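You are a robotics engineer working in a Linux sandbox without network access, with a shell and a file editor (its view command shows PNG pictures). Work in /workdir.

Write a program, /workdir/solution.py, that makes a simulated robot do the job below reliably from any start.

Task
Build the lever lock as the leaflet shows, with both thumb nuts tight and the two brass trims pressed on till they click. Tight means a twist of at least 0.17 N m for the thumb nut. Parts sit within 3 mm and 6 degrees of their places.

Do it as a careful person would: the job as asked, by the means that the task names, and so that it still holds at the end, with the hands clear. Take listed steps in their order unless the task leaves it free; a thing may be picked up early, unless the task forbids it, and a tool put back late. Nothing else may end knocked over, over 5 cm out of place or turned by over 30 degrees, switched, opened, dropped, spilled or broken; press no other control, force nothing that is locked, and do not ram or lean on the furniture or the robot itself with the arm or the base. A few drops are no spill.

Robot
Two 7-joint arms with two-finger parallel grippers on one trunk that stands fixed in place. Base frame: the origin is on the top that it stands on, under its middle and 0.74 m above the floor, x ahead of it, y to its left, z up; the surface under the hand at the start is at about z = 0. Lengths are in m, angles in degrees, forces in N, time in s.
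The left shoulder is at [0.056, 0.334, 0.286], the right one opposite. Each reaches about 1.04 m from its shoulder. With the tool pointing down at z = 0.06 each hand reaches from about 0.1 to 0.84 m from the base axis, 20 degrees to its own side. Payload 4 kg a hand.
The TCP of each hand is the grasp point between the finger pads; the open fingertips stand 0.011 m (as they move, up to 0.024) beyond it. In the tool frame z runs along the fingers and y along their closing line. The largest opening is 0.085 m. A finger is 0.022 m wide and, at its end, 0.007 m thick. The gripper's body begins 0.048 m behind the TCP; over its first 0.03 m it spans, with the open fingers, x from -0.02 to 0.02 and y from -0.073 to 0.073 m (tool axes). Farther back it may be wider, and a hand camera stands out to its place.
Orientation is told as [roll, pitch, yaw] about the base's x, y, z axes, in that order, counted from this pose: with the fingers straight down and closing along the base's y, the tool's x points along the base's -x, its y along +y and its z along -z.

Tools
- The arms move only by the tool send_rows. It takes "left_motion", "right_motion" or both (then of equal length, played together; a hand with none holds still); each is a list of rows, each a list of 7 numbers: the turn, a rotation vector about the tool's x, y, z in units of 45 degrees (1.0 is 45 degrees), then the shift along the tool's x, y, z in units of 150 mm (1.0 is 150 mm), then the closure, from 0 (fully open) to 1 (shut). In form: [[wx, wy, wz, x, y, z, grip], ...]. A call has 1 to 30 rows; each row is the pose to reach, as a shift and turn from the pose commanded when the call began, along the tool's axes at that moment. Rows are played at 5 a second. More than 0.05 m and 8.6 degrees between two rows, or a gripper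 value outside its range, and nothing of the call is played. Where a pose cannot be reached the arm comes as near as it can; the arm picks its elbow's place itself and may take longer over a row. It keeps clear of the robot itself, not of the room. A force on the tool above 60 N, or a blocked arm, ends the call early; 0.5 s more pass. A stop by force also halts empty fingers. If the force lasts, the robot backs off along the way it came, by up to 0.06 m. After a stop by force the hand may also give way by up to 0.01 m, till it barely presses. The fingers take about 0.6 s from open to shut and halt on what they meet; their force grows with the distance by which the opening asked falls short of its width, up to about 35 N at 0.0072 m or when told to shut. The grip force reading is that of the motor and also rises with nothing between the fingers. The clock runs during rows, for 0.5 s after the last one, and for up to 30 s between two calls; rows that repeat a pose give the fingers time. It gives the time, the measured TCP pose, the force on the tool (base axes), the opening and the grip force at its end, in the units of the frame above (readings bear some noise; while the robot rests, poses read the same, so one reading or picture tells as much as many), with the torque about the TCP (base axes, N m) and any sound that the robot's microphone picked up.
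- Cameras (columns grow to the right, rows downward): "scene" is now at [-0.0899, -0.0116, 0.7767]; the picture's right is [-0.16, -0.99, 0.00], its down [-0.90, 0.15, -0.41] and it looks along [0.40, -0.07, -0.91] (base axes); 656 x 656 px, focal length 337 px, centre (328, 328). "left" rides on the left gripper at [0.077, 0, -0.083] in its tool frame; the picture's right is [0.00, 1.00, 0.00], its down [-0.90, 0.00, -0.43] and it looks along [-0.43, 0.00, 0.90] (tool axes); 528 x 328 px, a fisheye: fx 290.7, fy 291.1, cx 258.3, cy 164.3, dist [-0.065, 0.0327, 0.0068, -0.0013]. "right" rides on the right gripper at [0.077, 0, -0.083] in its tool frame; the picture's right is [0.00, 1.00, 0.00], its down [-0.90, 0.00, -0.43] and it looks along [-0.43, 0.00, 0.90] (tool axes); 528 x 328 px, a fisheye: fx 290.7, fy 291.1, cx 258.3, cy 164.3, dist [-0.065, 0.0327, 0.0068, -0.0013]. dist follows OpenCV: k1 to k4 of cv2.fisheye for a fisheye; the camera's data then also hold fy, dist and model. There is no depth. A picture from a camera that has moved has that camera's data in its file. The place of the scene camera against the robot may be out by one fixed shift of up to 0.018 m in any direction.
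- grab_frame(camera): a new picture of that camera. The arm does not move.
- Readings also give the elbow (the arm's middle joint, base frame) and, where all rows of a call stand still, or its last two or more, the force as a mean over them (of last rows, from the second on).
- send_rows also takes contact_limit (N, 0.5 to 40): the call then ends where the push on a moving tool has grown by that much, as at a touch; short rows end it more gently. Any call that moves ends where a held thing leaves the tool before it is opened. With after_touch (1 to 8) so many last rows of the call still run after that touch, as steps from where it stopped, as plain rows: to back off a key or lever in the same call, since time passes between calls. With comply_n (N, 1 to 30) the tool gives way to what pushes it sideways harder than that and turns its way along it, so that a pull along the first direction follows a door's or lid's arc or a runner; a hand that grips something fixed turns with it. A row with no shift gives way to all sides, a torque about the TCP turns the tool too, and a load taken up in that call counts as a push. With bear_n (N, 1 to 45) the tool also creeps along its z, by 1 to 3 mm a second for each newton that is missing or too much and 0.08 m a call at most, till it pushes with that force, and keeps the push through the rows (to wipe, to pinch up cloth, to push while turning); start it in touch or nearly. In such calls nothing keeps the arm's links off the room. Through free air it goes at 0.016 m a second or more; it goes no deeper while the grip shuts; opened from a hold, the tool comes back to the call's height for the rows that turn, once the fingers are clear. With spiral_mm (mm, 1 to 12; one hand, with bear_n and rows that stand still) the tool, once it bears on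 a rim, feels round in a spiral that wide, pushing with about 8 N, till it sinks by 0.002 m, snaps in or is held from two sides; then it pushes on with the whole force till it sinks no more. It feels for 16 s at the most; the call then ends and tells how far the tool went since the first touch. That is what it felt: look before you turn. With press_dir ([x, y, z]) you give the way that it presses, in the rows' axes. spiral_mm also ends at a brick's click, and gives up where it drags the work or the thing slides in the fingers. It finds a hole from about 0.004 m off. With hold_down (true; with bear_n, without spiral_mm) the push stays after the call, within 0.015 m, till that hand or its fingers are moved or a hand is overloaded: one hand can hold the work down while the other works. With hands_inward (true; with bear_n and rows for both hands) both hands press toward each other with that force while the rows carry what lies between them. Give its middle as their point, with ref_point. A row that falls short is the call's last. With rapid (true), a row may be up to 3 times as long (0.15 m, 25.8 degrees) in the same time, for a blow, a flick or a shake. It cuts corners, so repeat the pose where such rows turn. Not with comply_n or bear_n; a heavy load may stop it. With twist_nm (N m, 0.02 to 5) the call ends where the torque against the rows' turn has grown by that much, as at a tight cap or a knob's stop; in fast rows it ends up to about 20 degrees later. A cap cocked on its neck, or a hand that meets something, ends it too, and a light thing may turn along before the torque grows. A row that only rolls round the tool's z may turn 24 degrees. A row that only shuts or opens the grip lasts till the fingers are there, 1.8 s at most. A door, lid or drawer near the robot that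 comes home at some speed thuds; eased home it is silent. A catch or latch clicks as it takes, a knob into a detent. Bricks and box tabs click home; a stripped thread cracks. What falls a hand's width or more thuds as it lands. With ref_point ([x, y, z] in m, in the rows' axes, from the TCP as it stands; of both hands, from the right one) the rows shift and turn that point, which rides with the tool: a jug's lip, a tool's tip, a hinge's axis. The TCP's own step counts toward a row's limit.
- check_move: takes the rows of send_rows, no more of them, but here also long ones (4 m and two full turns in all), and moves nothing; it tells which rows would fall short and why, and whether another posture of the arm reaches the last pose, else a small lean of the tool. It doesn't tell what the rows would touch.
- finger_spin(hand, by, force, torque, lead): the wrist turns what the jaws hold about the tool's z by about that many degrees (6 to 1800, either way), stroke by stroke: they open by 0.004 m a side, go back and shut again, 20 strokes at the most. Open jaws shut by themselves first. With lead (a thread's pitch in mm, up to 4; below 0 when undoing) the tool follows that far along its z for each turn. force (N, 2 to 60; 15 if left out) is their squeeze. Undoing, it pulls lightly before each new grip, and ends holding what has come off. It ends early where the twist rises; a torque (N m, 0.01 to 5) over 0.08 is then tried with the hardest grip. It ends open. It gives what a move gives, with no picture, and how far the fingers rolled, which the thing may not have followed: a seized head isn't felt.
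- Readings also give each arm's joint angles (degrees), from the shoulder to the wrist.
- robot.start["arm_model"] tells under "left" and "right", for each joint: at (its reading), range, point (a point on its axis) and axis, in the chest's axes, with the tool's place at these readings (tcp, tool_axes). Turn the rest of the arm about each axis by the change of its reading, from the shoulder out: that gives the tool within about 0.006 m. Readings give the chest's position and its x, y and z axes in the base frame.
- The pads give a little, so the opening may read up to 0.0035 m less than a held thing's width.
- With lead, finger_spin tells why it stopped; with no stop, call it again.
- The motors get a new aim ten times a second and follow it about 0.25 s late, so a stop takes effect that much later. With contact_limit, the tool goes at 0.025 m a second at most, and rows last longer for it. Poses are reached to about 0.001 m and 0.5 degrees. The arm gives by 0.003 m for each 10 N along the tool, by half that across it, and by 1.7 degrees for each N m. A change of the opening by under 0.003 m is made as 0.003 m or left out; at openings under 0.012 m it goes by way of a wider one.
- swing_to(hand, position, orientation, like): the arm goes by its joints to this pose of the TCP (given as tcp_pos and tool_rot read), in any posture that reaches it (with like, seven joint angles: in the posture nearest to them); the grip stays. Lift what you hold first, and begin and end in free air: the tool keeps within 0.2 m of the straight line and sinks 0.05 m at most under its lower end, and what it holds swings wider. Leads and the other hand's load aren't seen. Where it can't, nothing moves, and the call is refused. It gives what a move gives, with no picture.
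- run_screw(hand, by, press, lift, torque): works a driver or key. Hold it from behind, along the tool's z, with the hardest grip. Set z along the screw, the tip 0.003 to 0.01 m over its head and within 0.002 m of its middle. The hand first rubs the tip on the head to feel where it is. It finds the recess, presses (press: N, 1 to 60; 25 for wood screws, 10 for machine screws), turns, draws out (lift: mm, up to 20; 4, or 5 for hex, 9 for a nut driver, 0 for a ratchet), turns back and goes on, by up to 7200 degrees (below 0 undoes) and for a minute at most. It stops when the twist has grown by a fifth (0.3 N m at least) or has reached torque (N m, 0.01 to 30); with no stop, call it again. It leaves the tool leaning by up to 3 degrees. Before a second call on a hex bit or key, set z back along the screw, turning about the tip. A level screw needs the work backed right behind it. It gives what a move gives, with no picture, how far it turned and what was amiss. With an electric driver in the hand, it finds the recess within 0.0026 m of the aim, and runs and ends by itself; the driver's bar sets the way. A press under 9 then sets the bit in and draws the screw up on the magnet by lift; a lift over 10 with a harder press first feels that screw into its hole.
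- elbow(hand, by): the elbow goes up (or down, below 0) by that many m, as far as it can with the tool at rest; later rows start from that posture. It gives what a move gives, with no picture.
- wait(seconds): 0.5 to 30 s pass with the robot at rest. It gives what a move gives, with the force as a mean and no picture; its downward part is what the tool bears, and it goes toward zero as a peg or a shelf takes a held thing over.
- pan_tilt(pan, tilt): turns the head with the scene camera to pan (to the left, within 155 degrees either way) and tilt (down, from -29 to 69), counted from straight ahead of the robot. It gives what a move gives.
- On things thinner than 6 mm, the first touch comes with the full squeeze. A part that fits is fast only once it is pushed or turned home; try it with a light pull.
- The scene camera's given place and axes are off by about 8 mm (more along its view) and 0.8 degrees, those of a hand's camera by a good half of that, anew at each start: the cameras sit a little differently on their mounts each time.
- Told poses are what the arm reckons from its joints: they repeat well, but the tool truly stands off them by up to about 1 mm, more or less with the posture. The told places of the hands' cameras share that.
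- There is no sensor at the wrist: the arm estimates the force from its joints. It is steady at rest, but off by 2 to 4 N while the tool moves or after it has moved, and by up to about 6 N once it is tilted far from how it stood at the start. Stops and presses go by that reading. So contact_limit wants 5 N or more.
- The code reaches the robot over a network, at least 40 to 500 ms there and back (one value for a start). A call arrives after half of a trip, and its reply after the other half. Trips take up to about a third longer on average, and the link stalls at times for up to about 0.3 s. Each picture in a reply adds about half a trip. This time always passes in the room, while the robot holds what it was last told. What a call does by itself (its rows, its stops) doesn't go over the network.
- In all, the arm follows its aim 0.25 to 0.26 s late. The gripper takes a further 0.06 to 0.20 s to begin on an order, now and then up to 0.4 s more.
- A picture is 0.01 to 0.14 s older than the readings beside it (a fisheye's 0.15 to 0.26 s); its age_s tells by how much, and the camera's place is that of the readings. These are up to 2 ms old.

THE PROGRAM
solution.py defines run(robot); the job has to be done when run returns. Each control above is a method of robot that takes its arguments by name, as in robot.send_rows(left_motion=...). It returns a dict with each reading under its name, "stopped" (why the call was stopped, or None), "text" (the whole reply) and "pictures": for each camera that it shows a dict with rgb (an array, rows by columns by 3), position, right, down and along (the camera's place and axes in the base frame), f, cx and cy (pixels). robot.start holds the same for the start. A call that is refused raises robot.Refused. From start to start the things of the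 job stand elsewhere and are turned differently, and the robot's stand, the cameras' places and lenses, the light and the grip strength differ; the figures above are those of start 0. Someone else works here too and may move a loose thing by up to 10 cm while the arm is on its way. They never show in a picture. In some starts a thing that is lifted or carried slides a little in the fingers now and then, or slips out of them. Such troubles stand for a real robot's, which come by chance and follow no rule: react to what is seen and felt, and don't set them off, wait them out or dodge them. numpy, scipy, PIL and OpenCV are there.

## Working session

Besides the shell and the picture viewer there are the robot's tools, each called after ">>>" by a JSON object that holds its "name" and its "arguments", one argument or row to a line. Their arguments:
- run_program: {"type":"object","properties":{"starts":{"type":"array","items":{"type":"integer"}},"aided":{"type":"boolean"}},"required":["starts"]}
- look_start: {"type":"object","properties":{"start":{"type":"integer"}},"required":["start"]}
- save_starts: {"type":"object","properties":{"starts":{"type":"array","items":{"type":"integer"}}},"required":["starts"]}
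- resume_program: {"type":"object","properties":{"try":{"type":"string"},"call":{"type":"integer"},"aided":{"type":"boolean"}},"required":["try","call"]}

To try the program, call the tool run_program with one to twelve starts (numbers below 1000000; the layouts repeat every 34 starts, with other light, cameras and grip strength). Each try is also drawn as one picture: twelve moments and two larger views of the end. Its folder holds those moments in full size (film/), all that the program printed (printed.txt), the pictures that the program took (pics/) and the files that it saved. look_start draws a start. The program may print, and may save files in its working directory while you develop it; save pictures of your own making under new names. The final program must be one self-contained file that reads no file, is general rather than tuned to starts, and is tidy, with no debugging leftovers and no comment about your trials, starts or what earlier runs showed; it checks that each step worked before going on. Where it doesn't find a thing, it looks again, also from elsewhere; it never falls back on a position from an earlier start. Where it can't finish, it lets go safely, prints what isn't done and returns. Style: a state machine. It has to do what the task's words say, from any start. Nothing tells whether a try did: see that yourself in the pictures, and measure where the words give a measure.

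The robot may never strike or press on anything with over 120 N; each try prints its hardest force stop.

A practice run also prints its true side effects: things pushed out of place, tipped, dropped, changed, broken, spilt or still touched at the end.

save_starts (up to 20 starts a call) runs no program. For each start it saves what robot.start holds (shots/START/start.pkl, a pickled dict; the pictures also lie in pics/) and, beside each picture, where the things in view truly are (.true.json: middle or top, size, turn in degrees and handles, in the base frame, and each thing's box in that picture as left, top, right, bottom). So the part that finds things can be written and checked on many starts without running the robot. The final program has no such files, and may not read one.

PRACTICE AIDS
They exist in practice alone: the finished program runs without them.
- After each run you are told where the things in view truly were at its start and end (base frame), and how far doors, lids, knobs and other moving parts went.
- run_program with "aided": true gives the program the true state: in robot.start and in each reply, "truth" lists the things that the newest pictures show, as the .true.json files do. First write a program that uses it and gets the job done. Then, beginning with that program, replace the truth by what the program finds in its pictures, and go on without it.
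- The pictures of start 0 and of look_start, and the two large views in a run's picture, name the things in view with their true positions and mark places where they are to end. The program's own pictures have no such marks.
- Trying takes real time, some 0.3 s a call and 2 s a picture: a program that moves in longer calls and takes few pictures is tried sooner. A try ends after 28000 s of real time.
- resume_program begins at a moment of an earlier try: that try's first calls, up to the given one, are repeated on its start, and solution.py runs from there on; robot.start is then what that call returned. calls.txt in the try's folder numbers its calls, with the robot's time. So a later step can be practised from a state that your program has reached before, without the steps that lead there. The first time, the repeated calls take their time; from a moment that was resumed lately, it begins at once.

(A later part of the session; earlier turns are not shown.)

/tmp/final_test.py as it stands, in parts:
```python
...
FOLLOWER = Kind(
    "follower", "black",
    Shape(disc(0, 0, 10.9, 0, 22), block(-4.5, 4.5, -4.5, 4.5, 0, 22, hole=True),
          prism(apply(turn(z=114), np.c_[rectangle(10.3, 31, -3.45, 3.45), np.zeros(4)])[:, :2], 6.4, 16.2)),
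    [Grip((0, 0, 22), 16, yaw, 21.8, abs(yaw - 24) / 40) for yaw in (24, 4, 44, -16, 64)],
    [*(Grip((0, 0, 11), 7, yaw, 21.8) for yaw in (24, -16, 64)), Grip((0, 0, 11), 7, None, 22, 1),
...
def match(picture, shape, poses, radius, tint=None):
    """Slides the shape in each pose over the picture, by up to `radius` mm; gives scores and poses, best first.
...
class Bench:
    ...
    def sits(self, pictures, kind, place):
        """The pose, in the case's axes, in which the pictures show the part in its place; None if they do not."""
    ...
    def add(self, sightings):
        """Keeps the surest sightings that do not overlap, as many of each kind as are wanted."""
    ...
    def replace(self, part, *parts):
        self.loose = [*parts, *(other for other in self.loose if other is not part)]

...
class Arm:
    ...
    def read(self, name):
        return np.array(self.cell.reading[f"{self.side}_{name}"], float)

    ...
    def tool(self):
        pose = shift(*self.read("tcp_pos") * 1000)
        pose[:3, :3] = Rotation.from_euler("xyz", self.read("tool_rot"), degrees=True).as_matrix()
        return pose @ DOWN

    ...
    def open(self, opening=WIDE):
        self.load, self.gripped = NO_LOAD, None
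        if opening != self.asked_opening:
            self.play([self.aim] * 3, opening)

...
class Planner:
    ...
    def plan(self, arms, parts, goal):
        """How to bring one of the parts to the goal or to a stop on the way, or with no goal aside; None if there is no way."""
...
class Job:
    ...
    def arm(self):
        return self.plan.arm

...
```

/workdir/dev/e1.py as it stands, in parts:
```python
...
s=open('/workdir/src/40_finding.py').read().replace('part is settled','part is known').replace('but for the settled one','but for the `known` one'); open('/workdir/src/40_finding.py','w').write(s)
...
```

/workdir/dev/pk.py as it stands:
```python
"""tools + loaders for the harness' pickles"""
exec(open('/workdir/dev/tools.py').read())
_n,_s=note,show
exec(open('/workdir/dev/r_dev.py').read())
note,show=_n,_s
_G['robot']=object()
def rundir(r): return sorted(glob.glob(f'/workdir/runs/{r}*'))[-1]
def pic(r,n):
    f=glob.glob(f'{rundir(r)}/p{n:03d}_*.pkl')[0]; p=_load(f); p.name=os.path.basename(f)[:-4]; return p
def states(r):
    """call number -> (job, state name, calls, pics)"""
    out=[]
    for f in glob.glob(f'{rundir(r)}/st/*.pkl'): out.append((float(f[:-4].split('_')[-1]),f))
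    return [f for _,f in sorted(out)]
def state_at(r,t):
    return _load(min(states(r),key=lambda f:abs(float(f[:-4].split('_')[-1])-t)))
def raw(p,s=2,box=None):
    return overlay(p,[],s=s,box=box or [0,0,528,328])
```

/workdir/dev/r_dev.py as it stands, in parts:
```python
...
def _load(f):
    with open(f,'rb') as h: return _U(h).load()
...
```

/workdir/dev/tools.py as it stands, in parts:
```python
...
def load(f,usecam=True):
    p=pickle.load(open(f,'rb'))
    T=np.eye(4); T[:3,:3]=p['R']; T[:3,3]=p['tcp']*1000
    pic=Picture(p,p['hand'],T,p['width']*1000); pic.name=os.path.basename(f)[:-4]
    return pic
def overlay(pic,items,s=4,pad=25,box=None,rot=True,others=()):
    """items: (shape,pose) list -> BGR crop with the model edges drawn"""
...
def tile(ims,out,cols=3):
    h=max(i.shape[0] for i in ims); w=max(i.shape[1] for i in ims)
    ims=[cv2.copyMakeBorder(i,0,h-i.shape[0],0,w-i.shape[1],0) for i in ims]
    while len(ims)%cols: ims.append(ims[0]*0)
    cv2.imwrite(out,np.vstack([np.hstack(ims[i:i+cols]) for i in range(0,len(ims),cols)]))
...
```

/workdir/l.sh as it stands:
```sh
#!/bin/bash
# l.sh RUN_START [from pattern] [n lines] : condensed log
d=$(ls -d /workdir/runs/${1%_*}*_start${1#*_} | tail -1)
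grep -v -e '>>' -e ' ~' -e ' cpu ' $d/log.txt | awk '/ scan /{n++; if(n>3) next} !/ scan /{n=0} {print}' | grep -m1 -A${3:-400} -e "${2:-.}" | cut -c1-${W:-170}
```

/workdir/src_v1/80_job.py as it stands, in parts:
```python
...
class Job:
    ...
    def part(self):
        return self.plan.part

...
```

```bash
cd /workdir && ls runs/035_start454/p0[01]*; cat dev/tools.py; du -sh runs; df -h . | tail -1; for d in runs/0[23]*_start*; do n=$(ls $d/p*.pkl 2>/dev/null | wc -l); echo -n "${d#runs/}:$n "; done | fold -w 200
```

```text
runs/035_start454/p001_find_case.pkl
runs/035_start454/p002_survey.pkl
runs/035_start454/p003_survey.pkl
runs/035_start454/p004_survey.pkl
runs/035_start454/p005_survey.pkl
runs/035_start454/p006_approach.pkl
runs/035_start454/p007_align.pkl
runs/035_start454/p008_inspect.pkl
runs/035_start454/p009_approach.pkl
runs/035_start454/p010_align.pkl
runs/035_start454/p011_inspect.pkl
runs/035_start454/p012_approach.pkl
runs/035_start454/p013_align.pkl
runs/035_start454/p014_inspect.pkl
runs/035_start454/p015_approach.pkl
runs/035_start454/p016_align.pkl
runs/035_start454/p017_align.pkl
runs/035_start454/p018_inspect.pkl
runs/035_start454/p019_approach.pkl
import sys, os, glob, pickle, time
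sys.path.insert(0,'/workdir/dev')
for _f in sorted(glob.glob('/workdir/src/[1-8]*.py')):
    exec(compile(open(_f).read(),_f,'exec'))
np.set_printoptions(precision=2,suppress=True,linewidth=200)
def load(f,usecam=True):
    p=pickle.load(open(f,'rb'))
    T=np.eye(4); T[:3,:3]=p['R']; T[:3,3]=p['tcp']*1000
    pic=Picture(p,p['hand'],T,p['width']*1000); pic.name=os.path.basename(f)[:-4]
    return pic
def overlay(pic,items,s=4,pad=25,box=None,rot=True,others=()):
    """items: (shape,pose) list -> BGR crop with the model edges drawn"""
    uvs=[]
    for sh,T in items:
        idx,_=pic.visible(sh,T,[o for o in list(items)+list(others) if o[0] is not sh])
        uvs.append(pic.project(apply(T,sh.points[idx])))
    if box is None:
        a=np.concatenate(uvs); c=(a.min(0)+a.max(0))/2 if len(a) else np.array([260,160])
        if np.ndim(pad): h=np.array(pad)
        else: h=(a.max(0)-a.min(0))/2+pad
        box=[*np.round(c-h).astype(int),*(np.round(c-h).astype(int)+np.round(2*h).astype(int))]
    M=np.array([[s,0,-box[0]*s+(s-1)/2],[0,s,-box[1]*s+(s-1)/2]],float)
    im=cv2.warpAffine(np.ascontiguousarray(pic.rgb[:,:,::-1]),M,(int((box[2]-box[0])*s),int((box[3]-box[1])*s)),flags=cv2.INTER_CUBIC)
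    for k,uv in enumerate(uvs):
        for q in uv@M[:,:2].T+M[:,2]:
            cv2.circle(im,tuple(np.round(q*16).astype(int)),10,[(0,255,0),(255,0,255),(0,0,255),(255,255,0)][k%4],-1,cv2.LINE_AA,4)
    if rot: im=cv2.rotate(im,cv2.ROTATE_180)
    cv2.putText(im,getattr(pic,'name',''),(3,14),0,0.5,(0,255,255),1)
    return im
def tile(ims,out,cols=3):
    h=max(i.shape[0] for i in ims); w=max(i.shape[1] for i in ims)
    ims=[cv2.copyMakeBorder(i,0,h-i.shape[0],0,w-i.shape[1],0) for i in ims]
    while len(ims)%cols: ims.append(ims[0]*0)
    cv2.imwrite(out,np.vstack([np.hstack(ims[i:i+cols]) for i in range(0,len(ims),cols)]))
def rectify(pic,T,x0,x1,y0,y1,res=0.1,grid=5):
    u,v=np.meshgrid(np.arange(x0,x1,res),np.arange(y1,y0,-res))
    m=pic.project(apply(T,np.stack([u,v,0*u],-1))).astype(np.float32)
    im=cv2.remap(np.ascontiguousarray(pic.rgb[:,:,::-1]),m[...,0],m[...,1],cv2.INTER_CUBIC)
    if grid:
        for x in range(int(np.ceil(x0/grid)*grid),int(x1)+1,grid):
            for y in range(int(np.ceil(y0/grid)*grid),int(y1)+1,grid):
                cv2.circle(im,(round((x-x0)/res),round((y1-y)/res)),3 if x==0 and y==0 else 1,(0,0,255) if x%10==0 and y%10==0 else (0,255,0),-1)
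            if x%10==0: cv2.putText(im,str(x),(round((x-x0)/res)-8,im.shape[0]-3),0,0.4,(255,255,0),1)
        for y in range(int(np.ceil(y0/10)*10),int(y1)+1,10): cv2.putText(im,str(y),(1,round((y1-y)/res)+4),0,0.4,(255,255,0),1)
    cv2.putText(im,getattr(pic,'name',''),(30,14),0,0.5,(0,255,255),1)
    return im
def mount(x): return shift(77,0,-83)@nudge(x)@shift(-77,0,83)@MOUNT0
MOUNT0=np.eye(4); MOUNT0[:3,:3]=np.array([[0,1,0],[-.9026,0,-.4305],[-.4305,0,.9026]]).T; MOUNT0[:3,3]=[77,0,-83]
def survey(k):
    f=sorted(glob.glob(f'/workdir/runs/*_start{k}/survey.pkl'))[-1]; d=pickle.load(open(f,'rb')); pics=[]
    for q in d['pics']:
        p=Picture.__new__(Picture); p.__dict__.update(q); p.image=p.rgb.astype(np.float32)
        p.balls=NO_LOAD; p.tints={}; p.fingers=[(FINGER,pose) for pose in finger_poses(p.tool,p.opening)]; p.pose=p.tool@d['mounts'][p.camera]; pics.append(p)
    return pics,d['case']
def truth(k):
    import json
    return json.load(open(glob.glob(f'/workdir/shots/{k%34}/pics/*scene.true.json')[0]))['things']
SURVEYS=[0,2,4,33,35,37]+list(range(39,67))
NAMES={'latch bolt':LATCH,'latch spring':SPRING,'latch follower':FOLLOWER,'snib slide':SNIB,'dead bolt':DEAD_BOLT,'key barrel':BARREL,'spacer sleeve':SLEEVE,'clear lock plate':COVER,'spindle knob':KNOB,'lever key':KEY,'thumb nut':NUT,'knob rose':ROUND_TRIM,**{l.name+' plate':l for l in LEVERS}}
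def true_poses(k,things=None):
    out=[]
    for t in things or truth(k):
        if t['name'] not in NAMES: print('unknown',t); continue
        K=NAMES[t['name']]
        out.append((K,planar(*np.array(t['centre'])*1000,t['yaw'])@turn(y=0 if K is SPRING else t["tilt"])@shift(*-K.middle),t['tilt']))
    return out

def room_of(k,C):
    s=pickle.load(open(f'/workdir/shots/{k%34}/start.pkl','rb'))
    return Room(C,[Limb(s['arm_model'][h],np.array(s['chest position'])) for h in ('left','right')])

def note(*a): pass
def show(*a): pass
37G	runs
/dev/vda        252G   39G   43G  48% /
020_start28:11 021_start28:94 021_start6:133 022_start2:106 022_start4:63 023_start12:72 023_start25:17 023_start28:33 023_start6:81 024_start102:8 024_start104:145 024_start106:65 024_start108:68 024
_start115:70 024_start130:71 025_start1:23 025_start11:33 025_start12:23 025_start18:27 025_start25:29 025_start28:12 025_start3:31 025_start6:30 026_start136:63 026_start137:20 026_start138:76 026_st
art139:68 026_start141:73 026_start143:135 026_start144:75 026_start145:73 026_start146:73 026_start148:21 026_start150:76 026_start152:73 027_start174:108 027_start181:40 027_start187:38 027_start188
:94 027_start189:145 027_start190:97 027_start191:65 027_start192:100 027_start193:25 027_start194:128 027_start195:43 027_start196:45 028_start215:77 028_start219:134 028_start229:72 028_start230:79 
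028_start231:82 028_start233:78 028_start234:94 028_start235:75 028_start236:69 028_start237:83 029_start273:79 029_start278:91 029_start279:73 029_start284:85 029_start285:62 029_start289:73 029_star
t293:71 029_start295:77 029_start296:68 029_start300:71 030_start306:43 030_start307:31 030_start308:113 030_start309:95 030_start310:64 030_start311:175 030_start314:57 030_start315:40 030_start316:1
9 030_start319:36 031_start340:77 031_start342:72 031_start344:75 031_start348:58 031_start349:74 031_start350:76 031_start353:73 031_start354:97 031_start356:75 031_start358:75 032_start1:18 032_star
t12:22 032_start3:22 032_start6:26 033_start377:73 033_start379:77 033_start385:19 033_start389:18 033_start393:73 033_start394:78 033_start396:22 033_start399:319 033_start400:72 033_start401:7 034_s
tart419:62 034_start423:87 034_start430:70 034_start431:79 034_start435:87 034_start437:71 034_start438:84 034_start439:103 034_start440:80 034_start441:85 035_start443:98 035_start448:79 035_start449
:81 035_start450:78 035_start451:72 035_start453:76 035_start454:333 035_start459:76 035_start467:84 035_start487:74 
```

```bash
cd /workdir && cat > dev/t_fo.py <<'EOF'
exec(open('/workdir/dev/pk.py').read())
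r='035_start454'
ims=[]
def boost(im): return (255*(im/255.)**0.5).astype(np.uint8)
for n,t in (15,218),(16,250),(17,259),(18,273):
    p=pic(r,n); job,name,_,_=state_at(r,t)
    print(name)
    pose=job.part.pose if n in(15,18) else p.tool@job.plan.held
    ims.append(boost(overlay(p,[(FOLLOWER.shape,pose)],s=6,pad=(55,55))))
    p.name=''
    q=overlay(p,[(FOLLOWER.shape,pose)],s=6,pad=(55,55)); 
tile(ims,'/workdir/v/m.png',2)
EOF
OMP_NUM_THREADS=1 python dev/t_fo.py
```

```text
grasp
align
align
inspect
```

View /workdir/v/m.png

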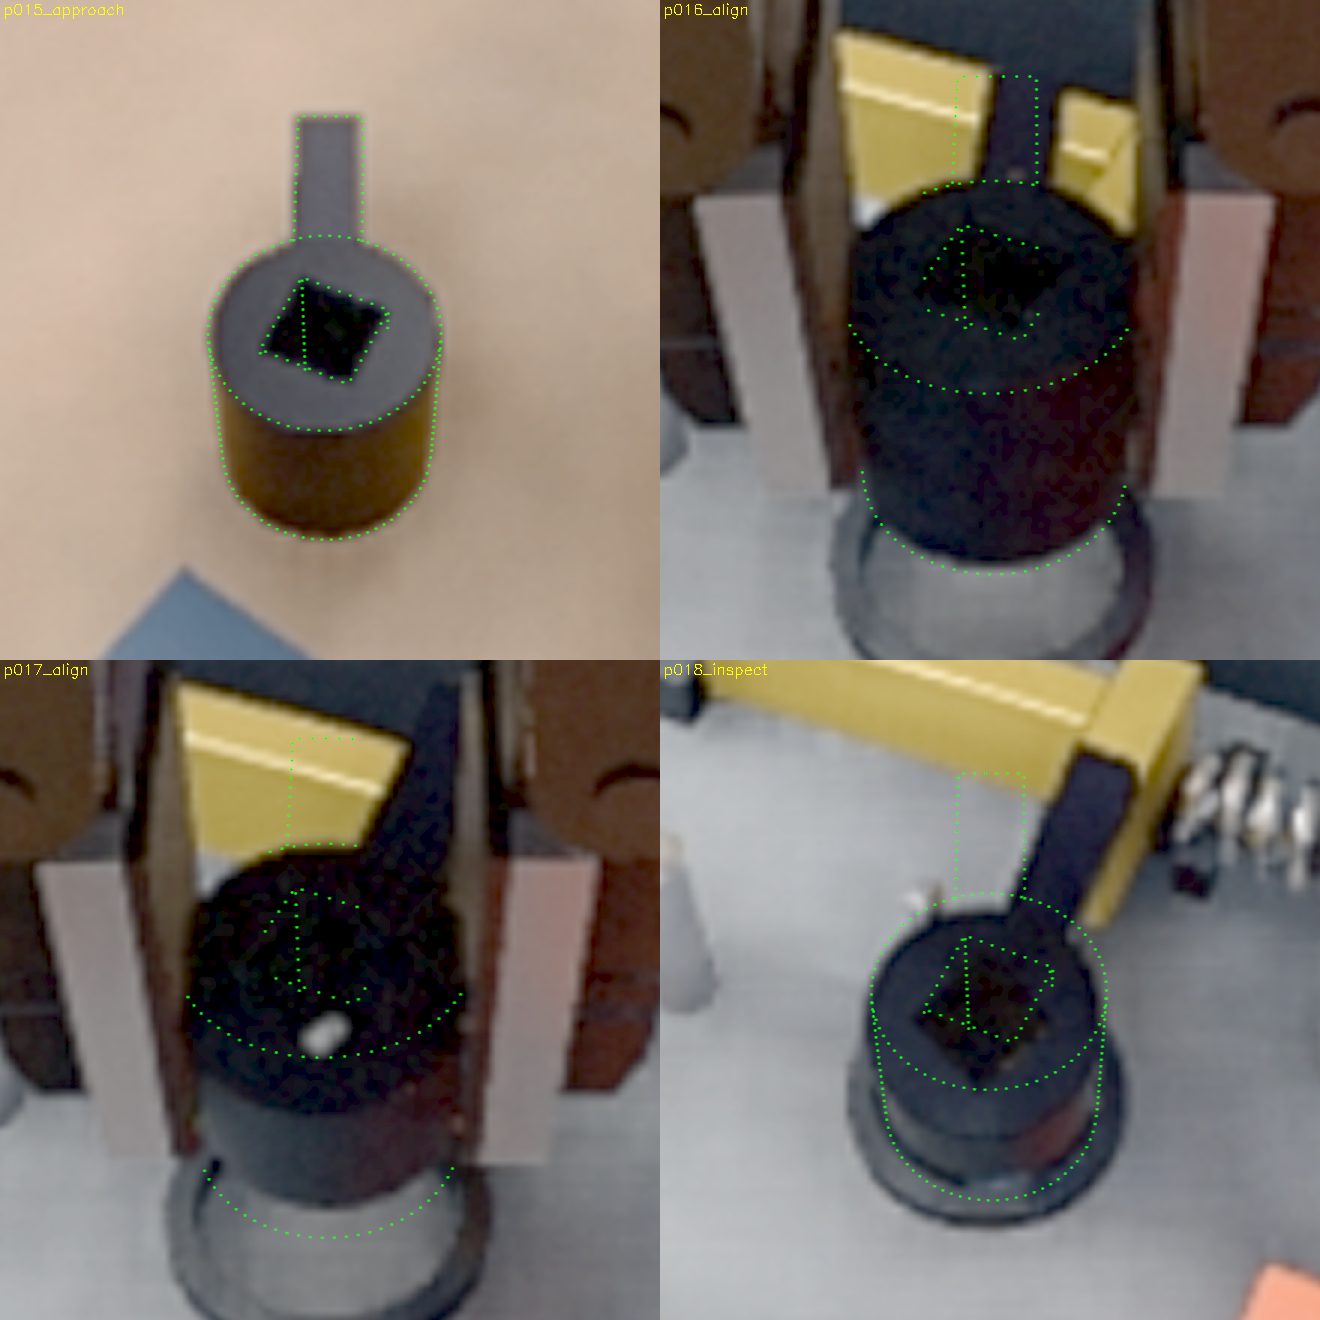

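```bash
cd /workdir && cat > dev/gather.py <<'EOF'
"""collects (kind, state, picture, guess) samples for align and inspect from all runs -> dev/samples/KIND.pkl"""
exec(open('/workdir/dev/pk.py').read())
import re
os.makedirs('/workdir/dev/samples',exist_ok=True)
out=collections.defaultdict(list)
for d in sorted(glob.glob('/workdir/runs/02[6-9]_*')+glob.glob('/workdir/runs/03*')):
    r=os.path.basename(d)
    log=open(d+'/log.txt').read().split('\n')
    want=set()
    for l in log:
        m=re.match(r'\d+ (\d+)s >> (align|inspect) ',l)
        if m: want.add(int(m[1]))
    for f in states(r):
        t=float(f[:-4].split('_')[-1])
        if not any(abs(t-w)<=0.6 for w in want): continue
        try: job,name,calls,n=_load(f)
        except Exception as e: print(r,e); break
        if name not in('align','inspect') or not job.plan: continue
        g=glob.glob(f'{d}/p{n+1:03d}_{name}.pkl')
        if not g: continue
        kind=job.part.kind
        out[kind.name].append(dict(run=r,t=t,state=name,file=g[0],held=getattr(job,'held',None),planheld=job.plan.held,case=job.bench.case,
            fitted=[(k.name,p) for k,p in job.bench.fitted],tries=job.tries['insert'],gripped=job.plan.arm.gripped,opening=job.plan.arm.opening,goal=job.goal,pose=job.part.pose))
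for k,v in out.items():
    pickle.dump(v,open(f'/workdir/dev/samples/{k}.pkl','wb')); print(k,len(v),sum(s['state']=='align' for s in v))
EOF
time OMP_NUM_THREADS=1 python dev/gather.py
```

```text
Traceback (most recent call last):
  File "/workdir/dev/gather.py", line 21, in <module>
    kind=job.part.kind
         ^^^^^^^^
AttributeError: 'Job' object has no attribute 'part'

real	0m0.617s
user	0m0.555s
sys	0m0.044s
```

```bash
cd /workdir && sed -i "s/kind=job.part.kind/part=getattr(job,'part',None) or job.plan.part; kind=part.kind/; s/pose=job.part.pose/pose=part.pose/; s/goal=job.goal/goal=getattr(job,'goal',None)/" dev/gather.py && time OMP_NUM_THREADS=1 python dev/gather.py
```

```text
spring 151 79
latch bolt 105 46
snib 70 32
follower 79 42
dead bolt 54 22
red lever 54 23
blue lever 53 23
yellow lever 51 22
green lever 50 22
purple lever 48 21
sleeve 98 45
clear plate 47 26
thumb nut 43 39
oval trim 40 19
round trim 40 19
key 23 22
knob 169 149
key barrel 52 32
real	0m11.798s
user	0m2.127s
sys	0m3.505s
```

```bash
cd /workdir && for d in runs/02[6-9]_* runs/03*; do echo -n "${d#runs/}:$(ls $d/st 2>/dev/null| wc -l) "; done | fold -w 200; python -c "
import pickle
s=pickle.load(open('dev/samples/follower.pkl','rb'))
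print([(x['run'],x['state'][0]) for x in s])"
```

```text
026_start136:17 026_start137:18 026_start138:1 026_start139:87 026_start141:17 026_start143:42 026_start144:17 026_start145:17 026_start146:47 026_start148:1 026_start150:12 026_start152:12 027_start1
74:22 027_start181:1 027_start187:19 027_start188:7 027_start189:24 027_start190:17 027_start191:62 027_start192:36 027_start193:13 027_start194:12 027_start195:12 027_start196:2 028_start215:13 028_s
tart219:2 028_start229:1 028_start230:31 028_start231:1 028_start233:11 028_start234:2 028_start235:12 028_start236:12 028_start237:12 029_start273:1 029_start278:14 029_start279:17 029_start284:12 02
9_start285:13 029_start289:25 029_start293:30 029_start295:8 029_start296:22 029_start300:12 030_start306:8 030_start307:4 030_start308:3 030_start309:22 030_start310:13 030_start311:1 030_start314:16
 030_start315:1 030_start316:18 030_start319:14 031_start340:1 031_start342:8 031_start344:13 031_start348:13 031_start349:6 031_start350:21 031_start353:5 031_start354:1 031_start356:13 031_start358:
17 032_start1:13 032_start12:12 032_start3:3 032_start6:6 033_start377:12 033_start379:1 033_start385:4 033_start389:9 033_start393:19 033_start394:1 033_start396:10 033_start399:4 033_start400:12 033
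_start401:3 034_start419:85 034_start423:142 034_start430:113 034_start431:114 034_start435:134 034_start437:114 034_start438:131 034_start439:159 034_start440:124 034_start441:126 035_start443:148 03
5_start448:123 035_start449:116 035_start450:126 035_start451:120 035_start453:113 035_start454:345 035_start459:124 035_start467:127 035_start487:113 [('026_start139', 'a'), ('026_start139', 'i'), ('026_start146', 'a'), ('026_start146', 'i'), ('027_start189', 'i'), ('027_start191', 'a'), ('027_start191', 'i'), ('027_start192', 'a'), ('027_start192', 'i'), ('028_start230', 'i'), ('029_start279', 'i'), ('029_start284', 'i'), ('029_start289', 'i'), ('029_start293', 'i'), ('029_start296', 'a'), ('029_start296', 'i'), ('030_start309', 'i'), ('031_start350', 'i'), ('032_start12', 'a'), ('032_start12', 'i'), ('032_start3', 'i'), ('032_start6', 'i'), ('033_start393', 'i'), ('034_start419', 'a'), ('034_start419', 'i'), ('034_start423', 'a'), ('034_start423', 'a'), ('034_start423', 'a'), ('034_start423', 'a'), ('034_start423', 'a'), ('034_start423', 'i'), ('034_start430', 'a'), ('034_start430', 'i'), ('034_start431', 'a'), ('034_start431', 'i'), ('034_start435', 'a'), ('034_start435', 'i'), ('034_start437', 'a'), ('034_start437', 'i'), ('034_start438', 'a'), ('034_start438', 'i'), ('034_start439', 'a'), ('034_start439', 'i'), ('034_start440', 'a'), ('034_start440', 'i'), ('034_start441', 'a'), ('034_start441', 'i'), ('035_start443', 'a'), ('035_start443', 'a'), ('035_start443', 'a'), ('035_start443', 'a'), ('035_start443', 'a'), ('035_start443', 'a'), ('035_start443', 'a'), ('035_start443', 'a'), ('035_start443', 'a'), ('035_start443', 'a'), ('035_start443', 'a'), ('035_start443', 'i'), ('035_start448', 'a'), ('035_start448', 'i'), ('035_start449', 'a'), ('035_start449', 'i'), ('035_start450',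 'a'), ('035_start450', 'i'), ('035_start451', 'a'), ('035_start451', 'i'), ('035_start453', 'a'), ('035_start453', 'i'), ('035_start454', 'a'), ('035_start454', 'a'), ('035_start454', 'i'), ('035_start459', 'a'), ('035_start459', 'a'), ('035_start459', 'i'), ('035_start467', 'a'), ('035_start467', 'i'), ('035_start487', 'a'), ('035_start487', 'i')]
```

```bash
cd /workdir && cat > dev/t_fo.py <<'EOF'
exec(open('/workdir/dev/pk.py').read())
S=pickle.load(open('/workdir/dev/samples/follower.pkl','rb'))
def boost(im): return (255*(im/255.)**0.55).astype(np.uint8)
ims=[]
for s in S:
    if s['state']!='align' or s['held'] is None: continue
    p=_load(s['file']); p.name='%s t%d %.1f/%.1f'%(s['run'][9:],s['tries'],s['gripped'],s['opening'])
    ims.append(boost(overlay(p,[(FOLLOWER.shape,p.tool@s['held'])],s=3,pad=(38,52))))
print(len(ims))
tile(ims,'/workdir/v/m.png',8)
EOF
OMP_NUM_THREADS=1 python dev/t_fo.py
```

```text
38
```

View /workdir/v/m.png

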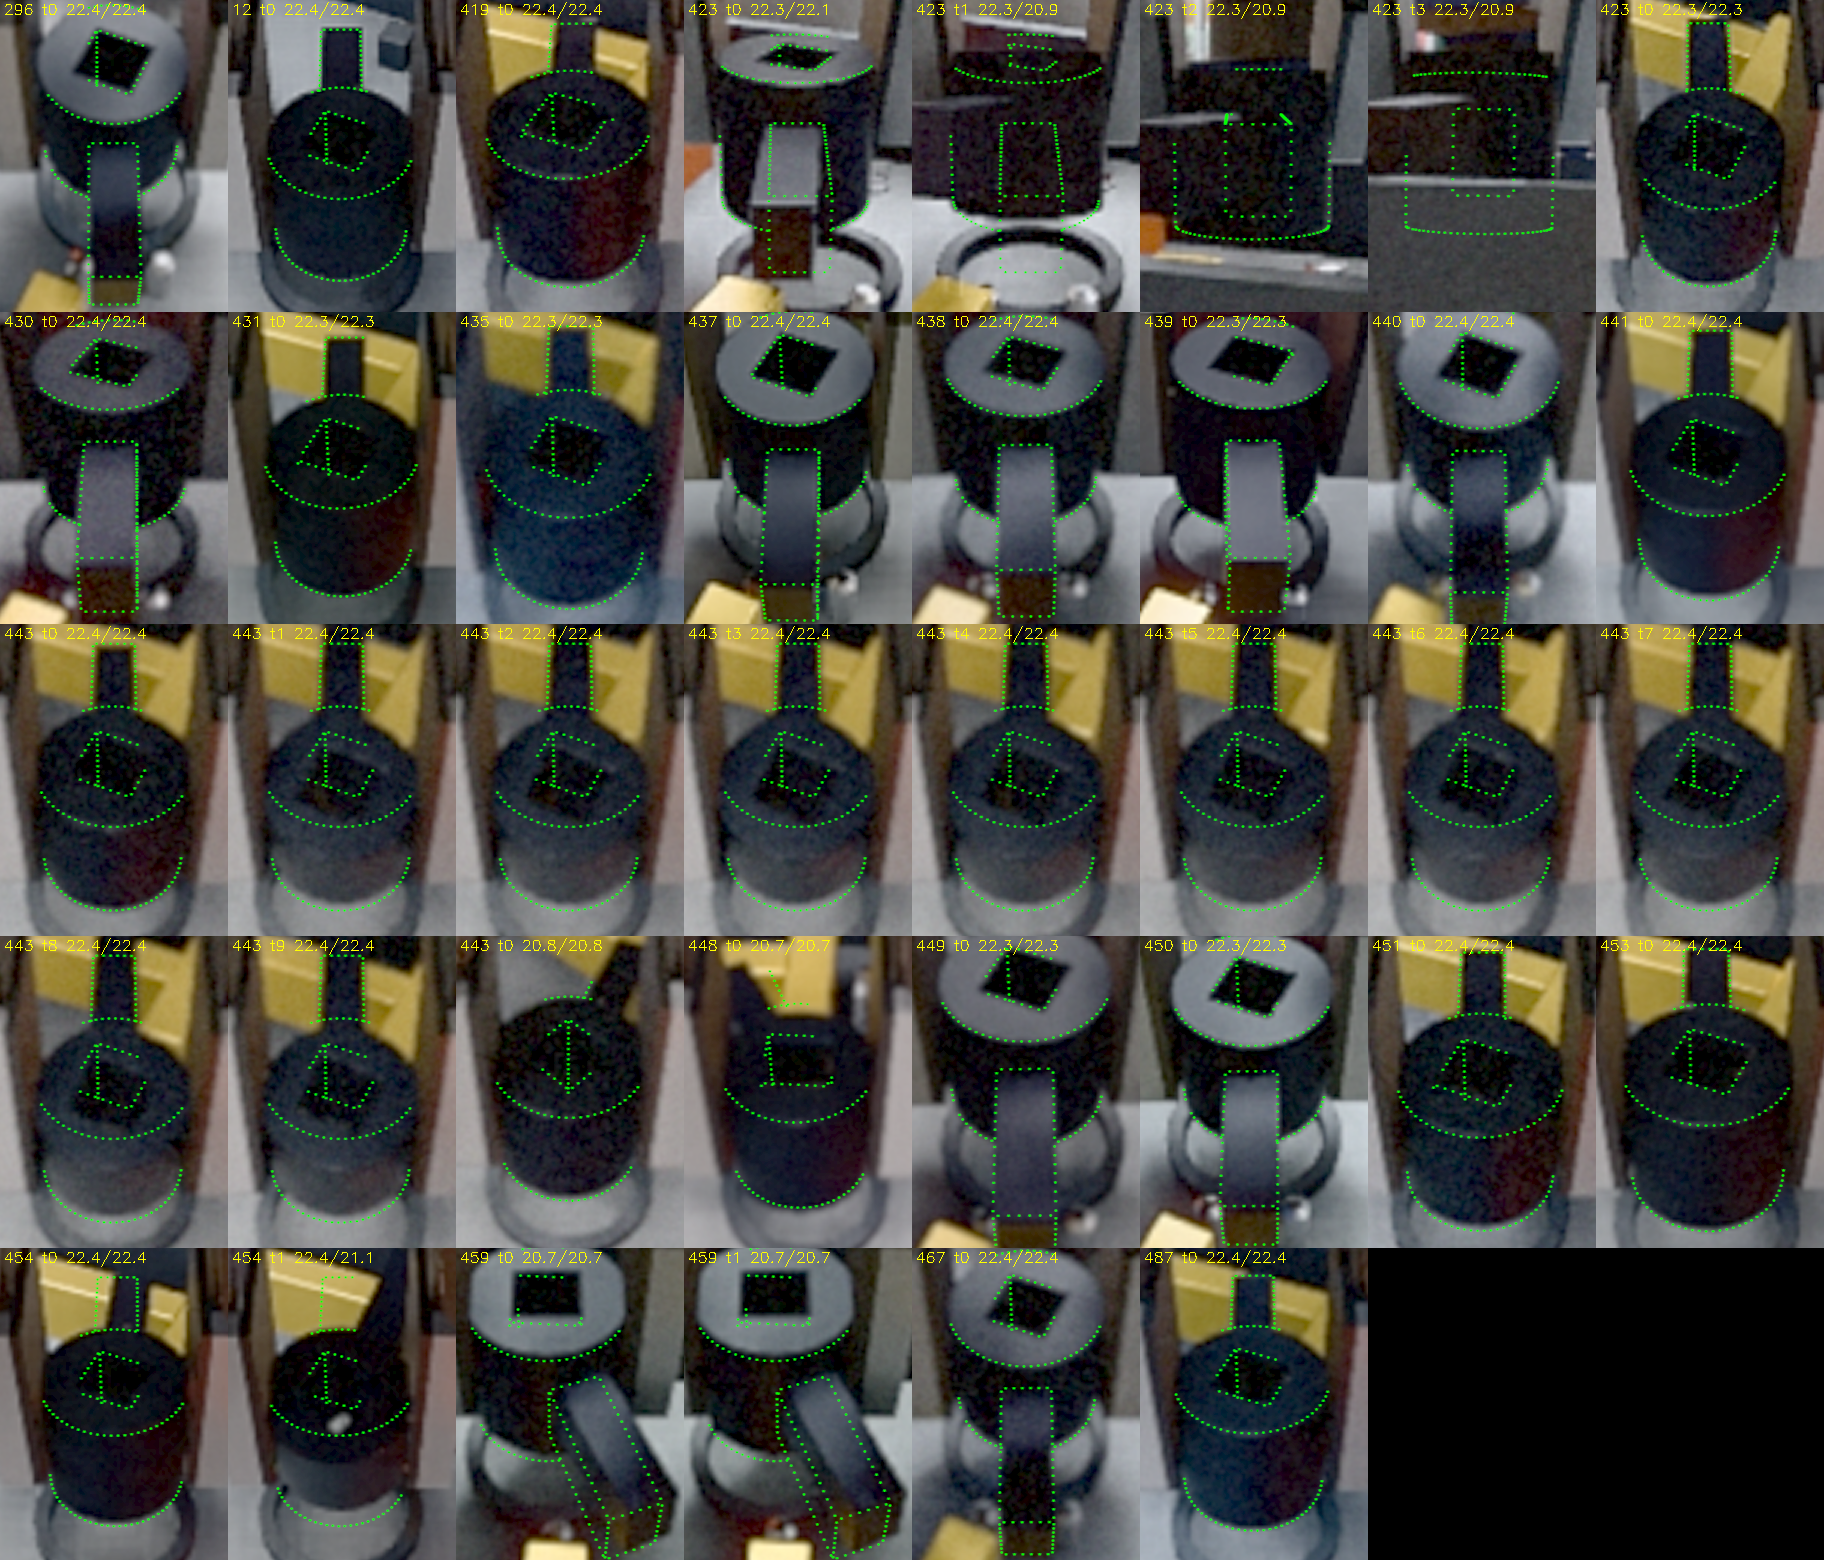

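```bash
cd /workdir && cat > dev/t_stat.py <<'EOF'
import glob,re,collections,numpy as np,os
closed=collections.defaultdict(list); sits=collections.defaultdict(list); ins=collections.defaultdict(list)
for d in sorted(glob.glob('/workdir/runs/02[8-9]_*')+glob.glob('/workdir/runs/03*')):
    kind=None; n=0; r=os.path.basename(d).replace('_start','_')
    for l in open(d+'/log.txt'):
        m=re.match(r'\d+ \d+s plan (.*?) (left|right) \S+ (\w+)',l)
        if m: kind=m[1]; final=m[3]=='True'
        m=re.match(r'\d+ \d+s closed (\S+) (\S+)',l)
        if m: closed[kind,float(m[2])].append(float(m[1]))
        m=re.match(r'\d+ \d+s sits (\S+)',l)
        if m: sits[kind].append((float(m[1]),r))
        if re.match(r'\d+ \d+s >> carry',l): n=0
        if re.match(r'\d+ \d+s insert',l) and final:
            n+=1
            if n==1: ins[kind].append([r,1])
            else: ins[kind][-1][1]=n
for k,v in sorted(closed.items(),key=str):
    if len(v)>3: print(k,sorted(collections.Counter(np.round(v,1).tolist()).items()))
print()
for k,v in sits.items():
    v=sorted(v); print(k,len(v),'low',v[:9],'median',v[len(v)//2][0])
print()
for k,v in ins.items(): print(k,len(v),[tuple(x) for x in v if x[1]>1])
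EOF
python dev/t_stat.py
```

```text
('blue lever', 26.0) [(25.8, 4), (25.9, 17), (26.0, 37), (26.1, 6)]
('clear plate', 13.8) [(13.9, 15), (14.0, 30), (14.1, 14), (23.7, 1)]
('dead bolt', 28.0) [(27.9, 12), (28.0, 7), (28.1, 30), (28.2, 1), (37.7, 1)]
('dead bolt', 5.0) [(0.0, 2), (5.6, 1), (5.9, 7), (6.0, 9), (6.1, 7)]
('follower', 21.8) [(0.0, 1), (20.7, 2), (20.8, 2), (20.9, 5), (21.1, 1), (22.2, 1), (22.3, 24), (22.4, 43), (22.5, 4), (22.6, 3), (31.9, 1)]
('green lever', 26.0) [(0.0, 1), (25.8, 4), (25.9, 17), (26.0, 38), (26.1, 4)]
('key barrel', 17.8) [(16.6, 6), (16.7, 10), (16.8, 24), (16.9, 3), (17.0, 2), (17.1, 2), (17.2, 8), (17.3, 12), (17.6, 1), (18.2, 1), (18.4, 3)]
('key', 4.8) [(4.7, 7), (4.8, 21), (4.9, 6), (5.1, 5), (5.2, 7), (5.3, 9)]
('knob', 36.0) [(35.1, 7), (35.2, 3), (35.3, 11), (35.4, 2), (35.5, 25), (35.6, 18), (35.7, 21)]
('latch bolt', 8.0) [(7.9, 13), (8.0, 31), (8.1, 26), (8.2, 6)]
('oval trim', 24.0) [(23.9, 8), (24.0, 1), (24.1, 4)]
('oval trim', 34.0) [(0.0, 1), (33.5, 2), (33.8, 1), (33.9, 7), (34.0, 31), (34.1, 14)]
('purple lever', 26.0) [(25.8, 4), (25.9, 18), (26.0, 35), (26.1, 4)]
('red lever', 26.0) [(25.8, 5), (25.9, 18), (26.0, 39), (26.1, 5)]
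('round trim', 33.0) [(31.8, 2), (31.9, 2), (32.0, 3), (32.3, 3), (32.4, 7), (32.5, 3), (32.6, 1), (32.9, 1), (33.6, 1), (33.8, 1), (33.9, 1), (34.0, 4), (34.1, 2), (34.3, 6), (34.4, 6), (34.5, 3), (34.7, 3), (34.8, 10), (34.9, 1)]
('sleeve', 14.3) [(0.0, 1), (14.3, 5), (14.4, 9), (14.5, 4), (14.7, 6), (14.8, 13), (14.9, 1), (15.0, 3), (15.1, 27), (15.2, 20), (15.3, 3), (15.4, 1), (15.5, 5), (15.6, 18), (15.7, 8), (24.4, 1)]
('snib', 21.6) [(22.0, 4), (22.1, 1)]
('snib', 28.0) [(0.0, 1), (27.9, 19), (28.0, 20), (28.1, 41), (28.2, 2), (28.5, 2)]
('spring', 12.8) [(0.0, 2), (12.7, 13), (12.8, 11), (12.9, 13), (13.1, 7), (13.2, 15), (13.3, 14), (13.5, 1), (13.6, 1)]
('spring', 32.0) [(31.8, 1), (31.9, 3), (32.0, 5), (32.5, 1), (32.7, 1), (33.6, 1)]
('thumb nut', 23.4) [(22.3, 3), (22.4, 1), (22.6, 2), (22.7, 9), (22.8, 24), (22.9, 11), (23.0, 5), (23.1, 25), (23.2, 39), (23.3, 10), (29.1, 1)]
('yellow lever', 26.0) [(0.0, 3), (25.8, 4), (25.9, 17), (26.0, 49), (26.1, 4)]
('yellow lever', 63.0) [(0.0, 1), (60.1, 1), (62.4, 1), (62.8, 2), (62.9, 3)]

spring 70 low [(0.77, '029_289'), (0.92, '030_316'), (0.93, '028_233'), (0.98, '031_342'), (1.0, '034_435'), (1.01, '034_419'), (1.01, '035_450'), (1.02, '033_400'), (1.04, '031_348')] median 1.21
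latch bolt 70 low [(1.46, '035_487'), (1.5, '031_344'), (1.51, '029_284'), (1.52, '029_300'), (1.52, '035_453'), (1.53, '028_233'), (1.53, '029_289'), (1.53, '031_358'), (1.53, '033_385')] median 1.63
snib 71 low [(0.49, '030_315'), (0.51, '030_315'), (1.03, '031_356'), (1.06, '035_487'), (1.07, '029_278'), (1.07, '034_440'), (1.11, '034_435'), (1.12, '028_215'), (1.14, '029_293')] median 1.3
follower 77 low [(0.36, '030_315'), (0.41, '030_315'), (0.42, '030_315'), (0.47, '030_315'), (0.47, '030_315'), (0.5, '030_315'), (0.86, '035_454'), (0.92, '031_340'), (0.93, '030_306')] median 1.15
dead bolt 67 low [(0.24, '030_308'), (0.29, '030_308'), (1.11, '031_358'), (1.14, '030_310'), (1.16, '029_278'), (1.17, '035_448'), (1.2, '035_451'), (1.21, '031_340'), (1.21, '034_431')] median 1.31
red lever 68 low [(0.48, '030_319'), (0.5, '030_319'), (0.5, '030_319'), (0.52, '030_319'), (0.52, '030_319'), (0.54, '030_319'), (1.4, '030_306'), (1.42, '028_231'), (1.42, '031_354')] median 1.51
blue lever 69 low [(0.43, '030_306'), (0.45, '030_306'), (0.47, '030_306'), (0.48, '030_306'), (0.66, '030_306'), (0.67, '030_306'), (0.69, '030_306'), (0.71, '030_306'), (1.4, '034_430')] median 1.55
yellow lever 61 low [(0.7, '030_314'), (1.33, '030_314'), (1.39, '030_310'), (1.45, '031_350'), (1.48, '028_231'), (1.48, '031_354'), (1.49, '028_236'), (1.51, '029_296'), (1.52, '029_273')] median 1.59
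green lever 59 low [(1.51, '034_430'), (1.58, '035_467'), (1.59, '030_311'), (1.62, '028_235'), (1.63, '029_273'), (1.63, '034_439'), (1.64, '030_308'), (1.64, '031_340'), (1.64, '035_443')] median 1.71
purple lever 60 low [(1.31, '030_309'), (1.34, '035_454'), (1.35, '034_430'), (1.37, '034_435'), (1.38, '029_278'), (1.38, '034_440'), (1.39, '030_311'), (1.4, '030_309'), (1.4, '031_358')] median 1.46
sleeve 123 low [(0.34, '030_308'), (0.39, '030_308'), (0.39, '030_308'), (0.41, '030_308'), (0.41, '030_308'), (0.42, '030_308'), (0.47, '030_308'), (0.55, '030_308'), (0.88, '034_423')] median 1.31
key barrel 57 low [(1.17, '035_450'), (1.2, '029_273'), (1.22, '033_379'), (1.28, '028_235'), (1.29, '034_441'), (1.3, '034_430'), (1.31, '030_311'), (1.33, '035_443'), (1.34, '029_285')] median 1.42
clear plate 56 low [(1.42, '028_230'), (1.44, '034_437'), (1.48, '029_273'), (1.48, '029_279'), (1.5, '034_435'), (1.51, '033_400'), (1.52, '028_233'), (1.53, '030_309'), (1.53, '034_431')] median 1.61
oval trim 55 low [(1.31, '028_236'), (1.33, '031_344'), (1.34, '034_435'), (1.36, '028_234'), (1.39, '028_219'), (1.42, '033_393'), (1.44, '028_237'), (1.44, '034_439'), (1.44, '034_440')] median 1.5
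round trim 60 low [(1.01, '031_356'), (1.05, '031_356'), (1.09, '031_342'), (1.1, '028_230'), (1.21, '028_230'), (1.22, '033_377'), (1.24, '028_236'), (1.24, '029_289'), (1.24, '035_459')] median 1.62
knob 56 low [(0.88, '034_423'), (1.12, '032_3'), (1.14, '032_6'), (1.23, '032_1'), (1.37, '033_393'), (1.38, '032_12'), (1.4, '033_394'), (1.41, '029_273'), (1.41, '033_379')] median 1.54

spring 71 [('028_229', 3), ('029_273', 2), ('029_284', 2), ('030_310', 2), ('030_319', 2)]
latch bolt 68 []
snib 71 [('028_215', 10), ('030_306', 3), ('030_314', 2), ('030_315', 2), ('034_438', 2), ('035_450', 4)]
follower 75 [('033_399', 10), ('034_423', 3), ('035_443', 10), ('035_454', 2), ('035_459', 2)]
dead bolt 67 [('029_300', 2)]
red lever 63 []
blue lever 61 []
yellow lever 59 []
green lever 59 []
purple lever 58 []
sleeve 113 [('031_358', 2)]
key barrel 61 [('028_235', 2), ('029_289', 2), ('029_293', 3), ('033_400', 2), ('035_449', 3), ('035_467', 10)]
clear plate 56 [('028_215', 10), ('034_419', 3), ('034_423', 3), ('034_440', 2)]
thumb nut 110 [('034_423', 2)]
oval trim 55 []
round trim 56 [('028_234', 10)]
key 56 [('029_278', 10), ('031_344', 7), ('033_393', 2), ('034_440', 4)]
knob 108 [('028_219', 8), ('029_284', 2), ('030_311', 4), ('030_311', 10), ('030_311', 10), ('031_349', 2), ('033_399', 4), ('033_399', 4), ('033_399', 10), ('033_399', 10), ('033_399', 10), ('033_399', 10), ('033_399', 10), ('033_399', 10), ('033_399', 10), ('033_399', 10), ('033_399', 10), ('033_399', 10), ('033_399', 10), ('034_423', 3), ('035_451', 2), ('035_454', 4), ('035_454', 4), ('035_454', 10), ('035_454', 10), ('035_454', 7), ('035_454', 10), ('035_454', 10), ('035_454', 10), ('035_454', 10), ('035_454', 10), ('035_454', 10), ('035_454', 10), ('035_454', 10), ('035_454', 10)]
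```

```bash
cd /workdir && W=160 ./l.sh 035_443 "plan follower" 50 | grep -v ' held \[0\.[0-9]* 0\.[0-9]* 0\.[0-9]* 0' ; W=160 ./l.sh 035_459 "plan follower" 14; cat src/20_shapes.py | sed -n 60,103p
```

```text
114 236s plan follower left 0.25 True 0.00 0.00 0.02 0.23 21.80 0.00
118 244s close look 0.72 [0.13 -0.49 0.00] [-0.00 0.00 -0.19] 0
121 250s down [-0.29 -0.45 -0.47] 31.80 32.00
122 252s closed 22.40 21.80 [1.20 -0.60 1.70]
137 270s align 0.71 [-1.02 0.37 0.54] held [0.67 -0.03 -0.39] [0.02 -0.50 0.12]
140 276s insert [0.52 0.25 3.58] [0.70 1.00 1.50]
142 277s align 0.70 [-0.93 0.13 0.62] held [-0.82 0.05 0.00] [0.07 -0.34 -0.53]
145 284s insert [0.12 -0.03 1.75] [1.10 1.00 2.00]
147 285s align 0.69 [-1.31 0.33 0.35] held [-0.66 -0.08 -0.17] [0.13 -0.14 -0.91]
150 292s insert [0.07 0.13 2.08] [-0.10 0.80 1.60]
152 293s align 0.70 [-0.83 0.15 0.67] held [-0.79 -0.00 -0.01] [0.09 -0.39 -0.60]
155 300s insert [-0.34 0.30 1.68] [-0.10 1.40 1.70]
157 301s align 0.68 [-1.23 0.39 0.35] held [-0.74 -0.12 -0.16] [0.16 -0.21 -0.79]
160 307s insert [0.41 0.32 2.00] [1.50 0.50 2.50]
162 309s align 0.70 [-0.89 0.38 0.54] held [-0.65 0.05 -0.26] [0.08 -0.07 -0.21]
165 315s insert [-0.46 -0.07 3.38] [1.40 0.00 1.40]
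167 316s align 0.69 [-1.07 0.18 0.69] held [-0.68 0.06 -0.27] [0.11 -0.14 -0.24]
170 322s insert [0.16 -0.19 3.06] [-0.40 0.10 0.80]
172 324s align 0.70 [-0.92 0.28 0.74] held [-0.71 0.02 -0.15] [0.08 -0.30 -0.25]
175 330s insert [-0.64 0.84 1.70] [1.80 1.30 0.90]
177 332s align 0.66 [-1.11 0.06 0.40] held [-0.77 -0.02 -0.12] [0.13 -0.19 -0.35]
180 338s insert [-0.09 -0.19 3.32] [0.20 0.40 1.20]
182 339s align 0.69 [-1.26 -0.00 0.39] held [-0.70 -0.07 -0.18] [0.16 -0.45 -0.47]
185 345s insert [-0.10 -0.15 5.66] [0.30 1.50 0.70]
186 346s TROUBLE insert it does not go into its place
197 363s insert [0.27 0.10 2.28] [1.50 1.40 0.30]
208 378s identify [0.68 0.80]
208 378s examined 0.80 [130.49 -129.83 11.64] [-2.46 1.01 0.64] 0.00 [165.45 88.20]
208 378s plan follower left 1.82 True 0.00 0.00 0.84 0.48 21.80 0.00
212 387s close look 0.78 [0.34 -0.06 0.00] [-0.00 -0.00 0.24] 2
215 393s down [0.33 0.04 -0.01] 31.80 32.00
216 394s closed 20.80 21.80 [0.10 0.40 1.50]
226 408s align 0.65 [-0.97 0.12 0.59] held [0.15 -0.06 -0.36] [0.02 0.29 -0.18]
229 414s insert [0.23 0.28 0.08] [-0.40 2.10 5.10]
235 422s sits 1.19 [-0.24 0.35 0.16] [0.45 -0.06 -0.33]
235 422s plan dead bolt left 3.02 True 0.00 0.00 0.14 0.08 28 0.00
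239 432s close look 0.82 [0.69 0.41 -0.00] [-0.00 -0.00 0.11] 0
242 438s down [0.22 0.40 0.00] 38 37.60
243 440s closed 27.90 28 [0.80 0.30 1.70]
107 224s plan follower left 2.57 True 5.00 5.00 0.77 1.31 21.80 0.00
111 235s close look 0.76 [0.03 -0.03 0.00] [-0.00 -0.00 0.64] 0
114 242s down [0.04 -0.03 0.46] 31.80 31.40
115 244s closed 20.70 21.80 [-2.20 -0.10 0.40]
133 268s held [0.51 0.24 0.29 0.26]
133 268s align 0.61 [-0.39 -0.20 0.52] held [-0.54 -0.04 -0.36] [-0.07 0.25 -0.40]
136 274s insert [-0.19 0.21 2.99] [-1.60 1.40 1.40]
138 276s held [0.31 0.30 0.27 0.30]
138 276s align 0.60 [-0.35 -0.70 0.21] held [-0.58 -0.04 -0.30] [-0.09 0.03 -0.68]
140 281s insert [-0.16 0.11 -0.63] [-1.40 1.60 0.80]
146 288s sits 0.98 [-0.00 0.38 0.01] [0.28 -0.05 1.68]
146 288s plan dead bolt left 3.65 True 0.00 0.00 0.14 0.71 28 0.00
150 296s close look 0.80 [1.07 -0.29 -0.00] [-0.00 0.00 -0.05] 0
153 303s down [0.03 0.00 -0.10] 38 38.50
154 304s closed 28.10 28 [-1.10 -0.50 2.70]

# ----------------------------------------------------------------------------------------------
# The lock's case. Its axes: x along the long side, y from the keyhole's wall toward the latch.
# ----------------------------------------------------------------------------------------------

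FLOOR, RIM, STUD_TOP, PLATE = 22.5, 46.8, 60.3, 3.9
PIVOT, SPINDLE, KEYHOLE = (-8, -8), (28, -8), (-22, -34)
STUDS = (-56, -40), (60, 12)


def pin(x, y, radius, top):
    return lathe(x, y, [(radius, FLOOR), (radius, top - 1.5), (radius - 1, top)])


def ring(x, y, inner, outer, z0, z1):
    return disc(x, y, outer, z0, z1), disc(x, y, inner, z0, z1, hole=True)


def keyhole(radius, slot, reach):
    start = np.degrees(np.arcsin(slot / radius))
    return np.r_[arc(0, 0, radius, start - 90, 270 - start), [(-slot, -reach), (slot, -reach)]]


CASE = Shape(
    prism(rounded(-86, 86, -74, 74, 3), 0.6, 17.8),
    block(-80, 80, -60, 60, 17.8, FLOOR),
    prism([(-80, -60), (80, -60), (80, -38.1), (76.15, -38.1), (76.15, -56.15), (-76.15, -56.15),
           (-76.15, -22.9), (-80, -22.9)], FLOOR, RIM),
    prism([(80, -26), (80, 60), (-80, 60), (-80, 46), (-76.15, 46), (-76.15, 56.15), (76.15, 56.15),
           (76.15, -26)], FLOOR, RIM),
    block(-80, -76.15, 7, 24.1, FLOOR, RIM),
    *ring(*SPINDLE, 11.4, 14.5, FLOOR, 25.5), *ring(*KEYHOLE, 9.35, 12.3, FLOOR, 25.1),
    block(-23.45, -20.55, -43.3, -39.05, FLOOR, 25.1),
    pin(*PIVOT, 3.45, 47), pin(14.35, 6.8, 2, 34), pin(26.05, 12, 2, 34),
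    *(pin(x, y, 3.05, STUD_TOP) for x, y in STUDS),
    block(-35.8, -26.2, 39.8, 45, FLOOR, 30.5), block(-35.8, -26.2, 25.2, 30.3, FLOOR, 30.5),
    block(15.2, 21.3, 39.9, 45.8, FLOOR, 30.6), block(30.7, 33.4, 29.2, 40.8, FLOOR, 25.7),
    block(66.8, 76.15, 27.2, 42.8, FLOOR, 35.4),
    *(block(x - 2.2, x + 2.2, y - 1.3, y + 1.3, FLOOR, 28) for x in (37.5, 62.6) for y in (26.7, 43.5)),
    *(disc(x, y, 3.35, 17.8, 19.3) for x in (-76.45, 76.45) for y in (-67.2, 67.2)),
    disc(30, -44.1, 3.35, FLOOR, 23.7), disc(-66.2, 15.9, 3.35, FLOOR, 23.7),
    spacing=1.5)
CASE_OUTLINE = Shape(block(-86, 86, -74, 74, 0, 17.8), block(-80, 80, -60, 60, 17.8, RIM),
                     block(-76, 76, -56, 56, FLOOR, RIM, hole=True), spacing=5)
```

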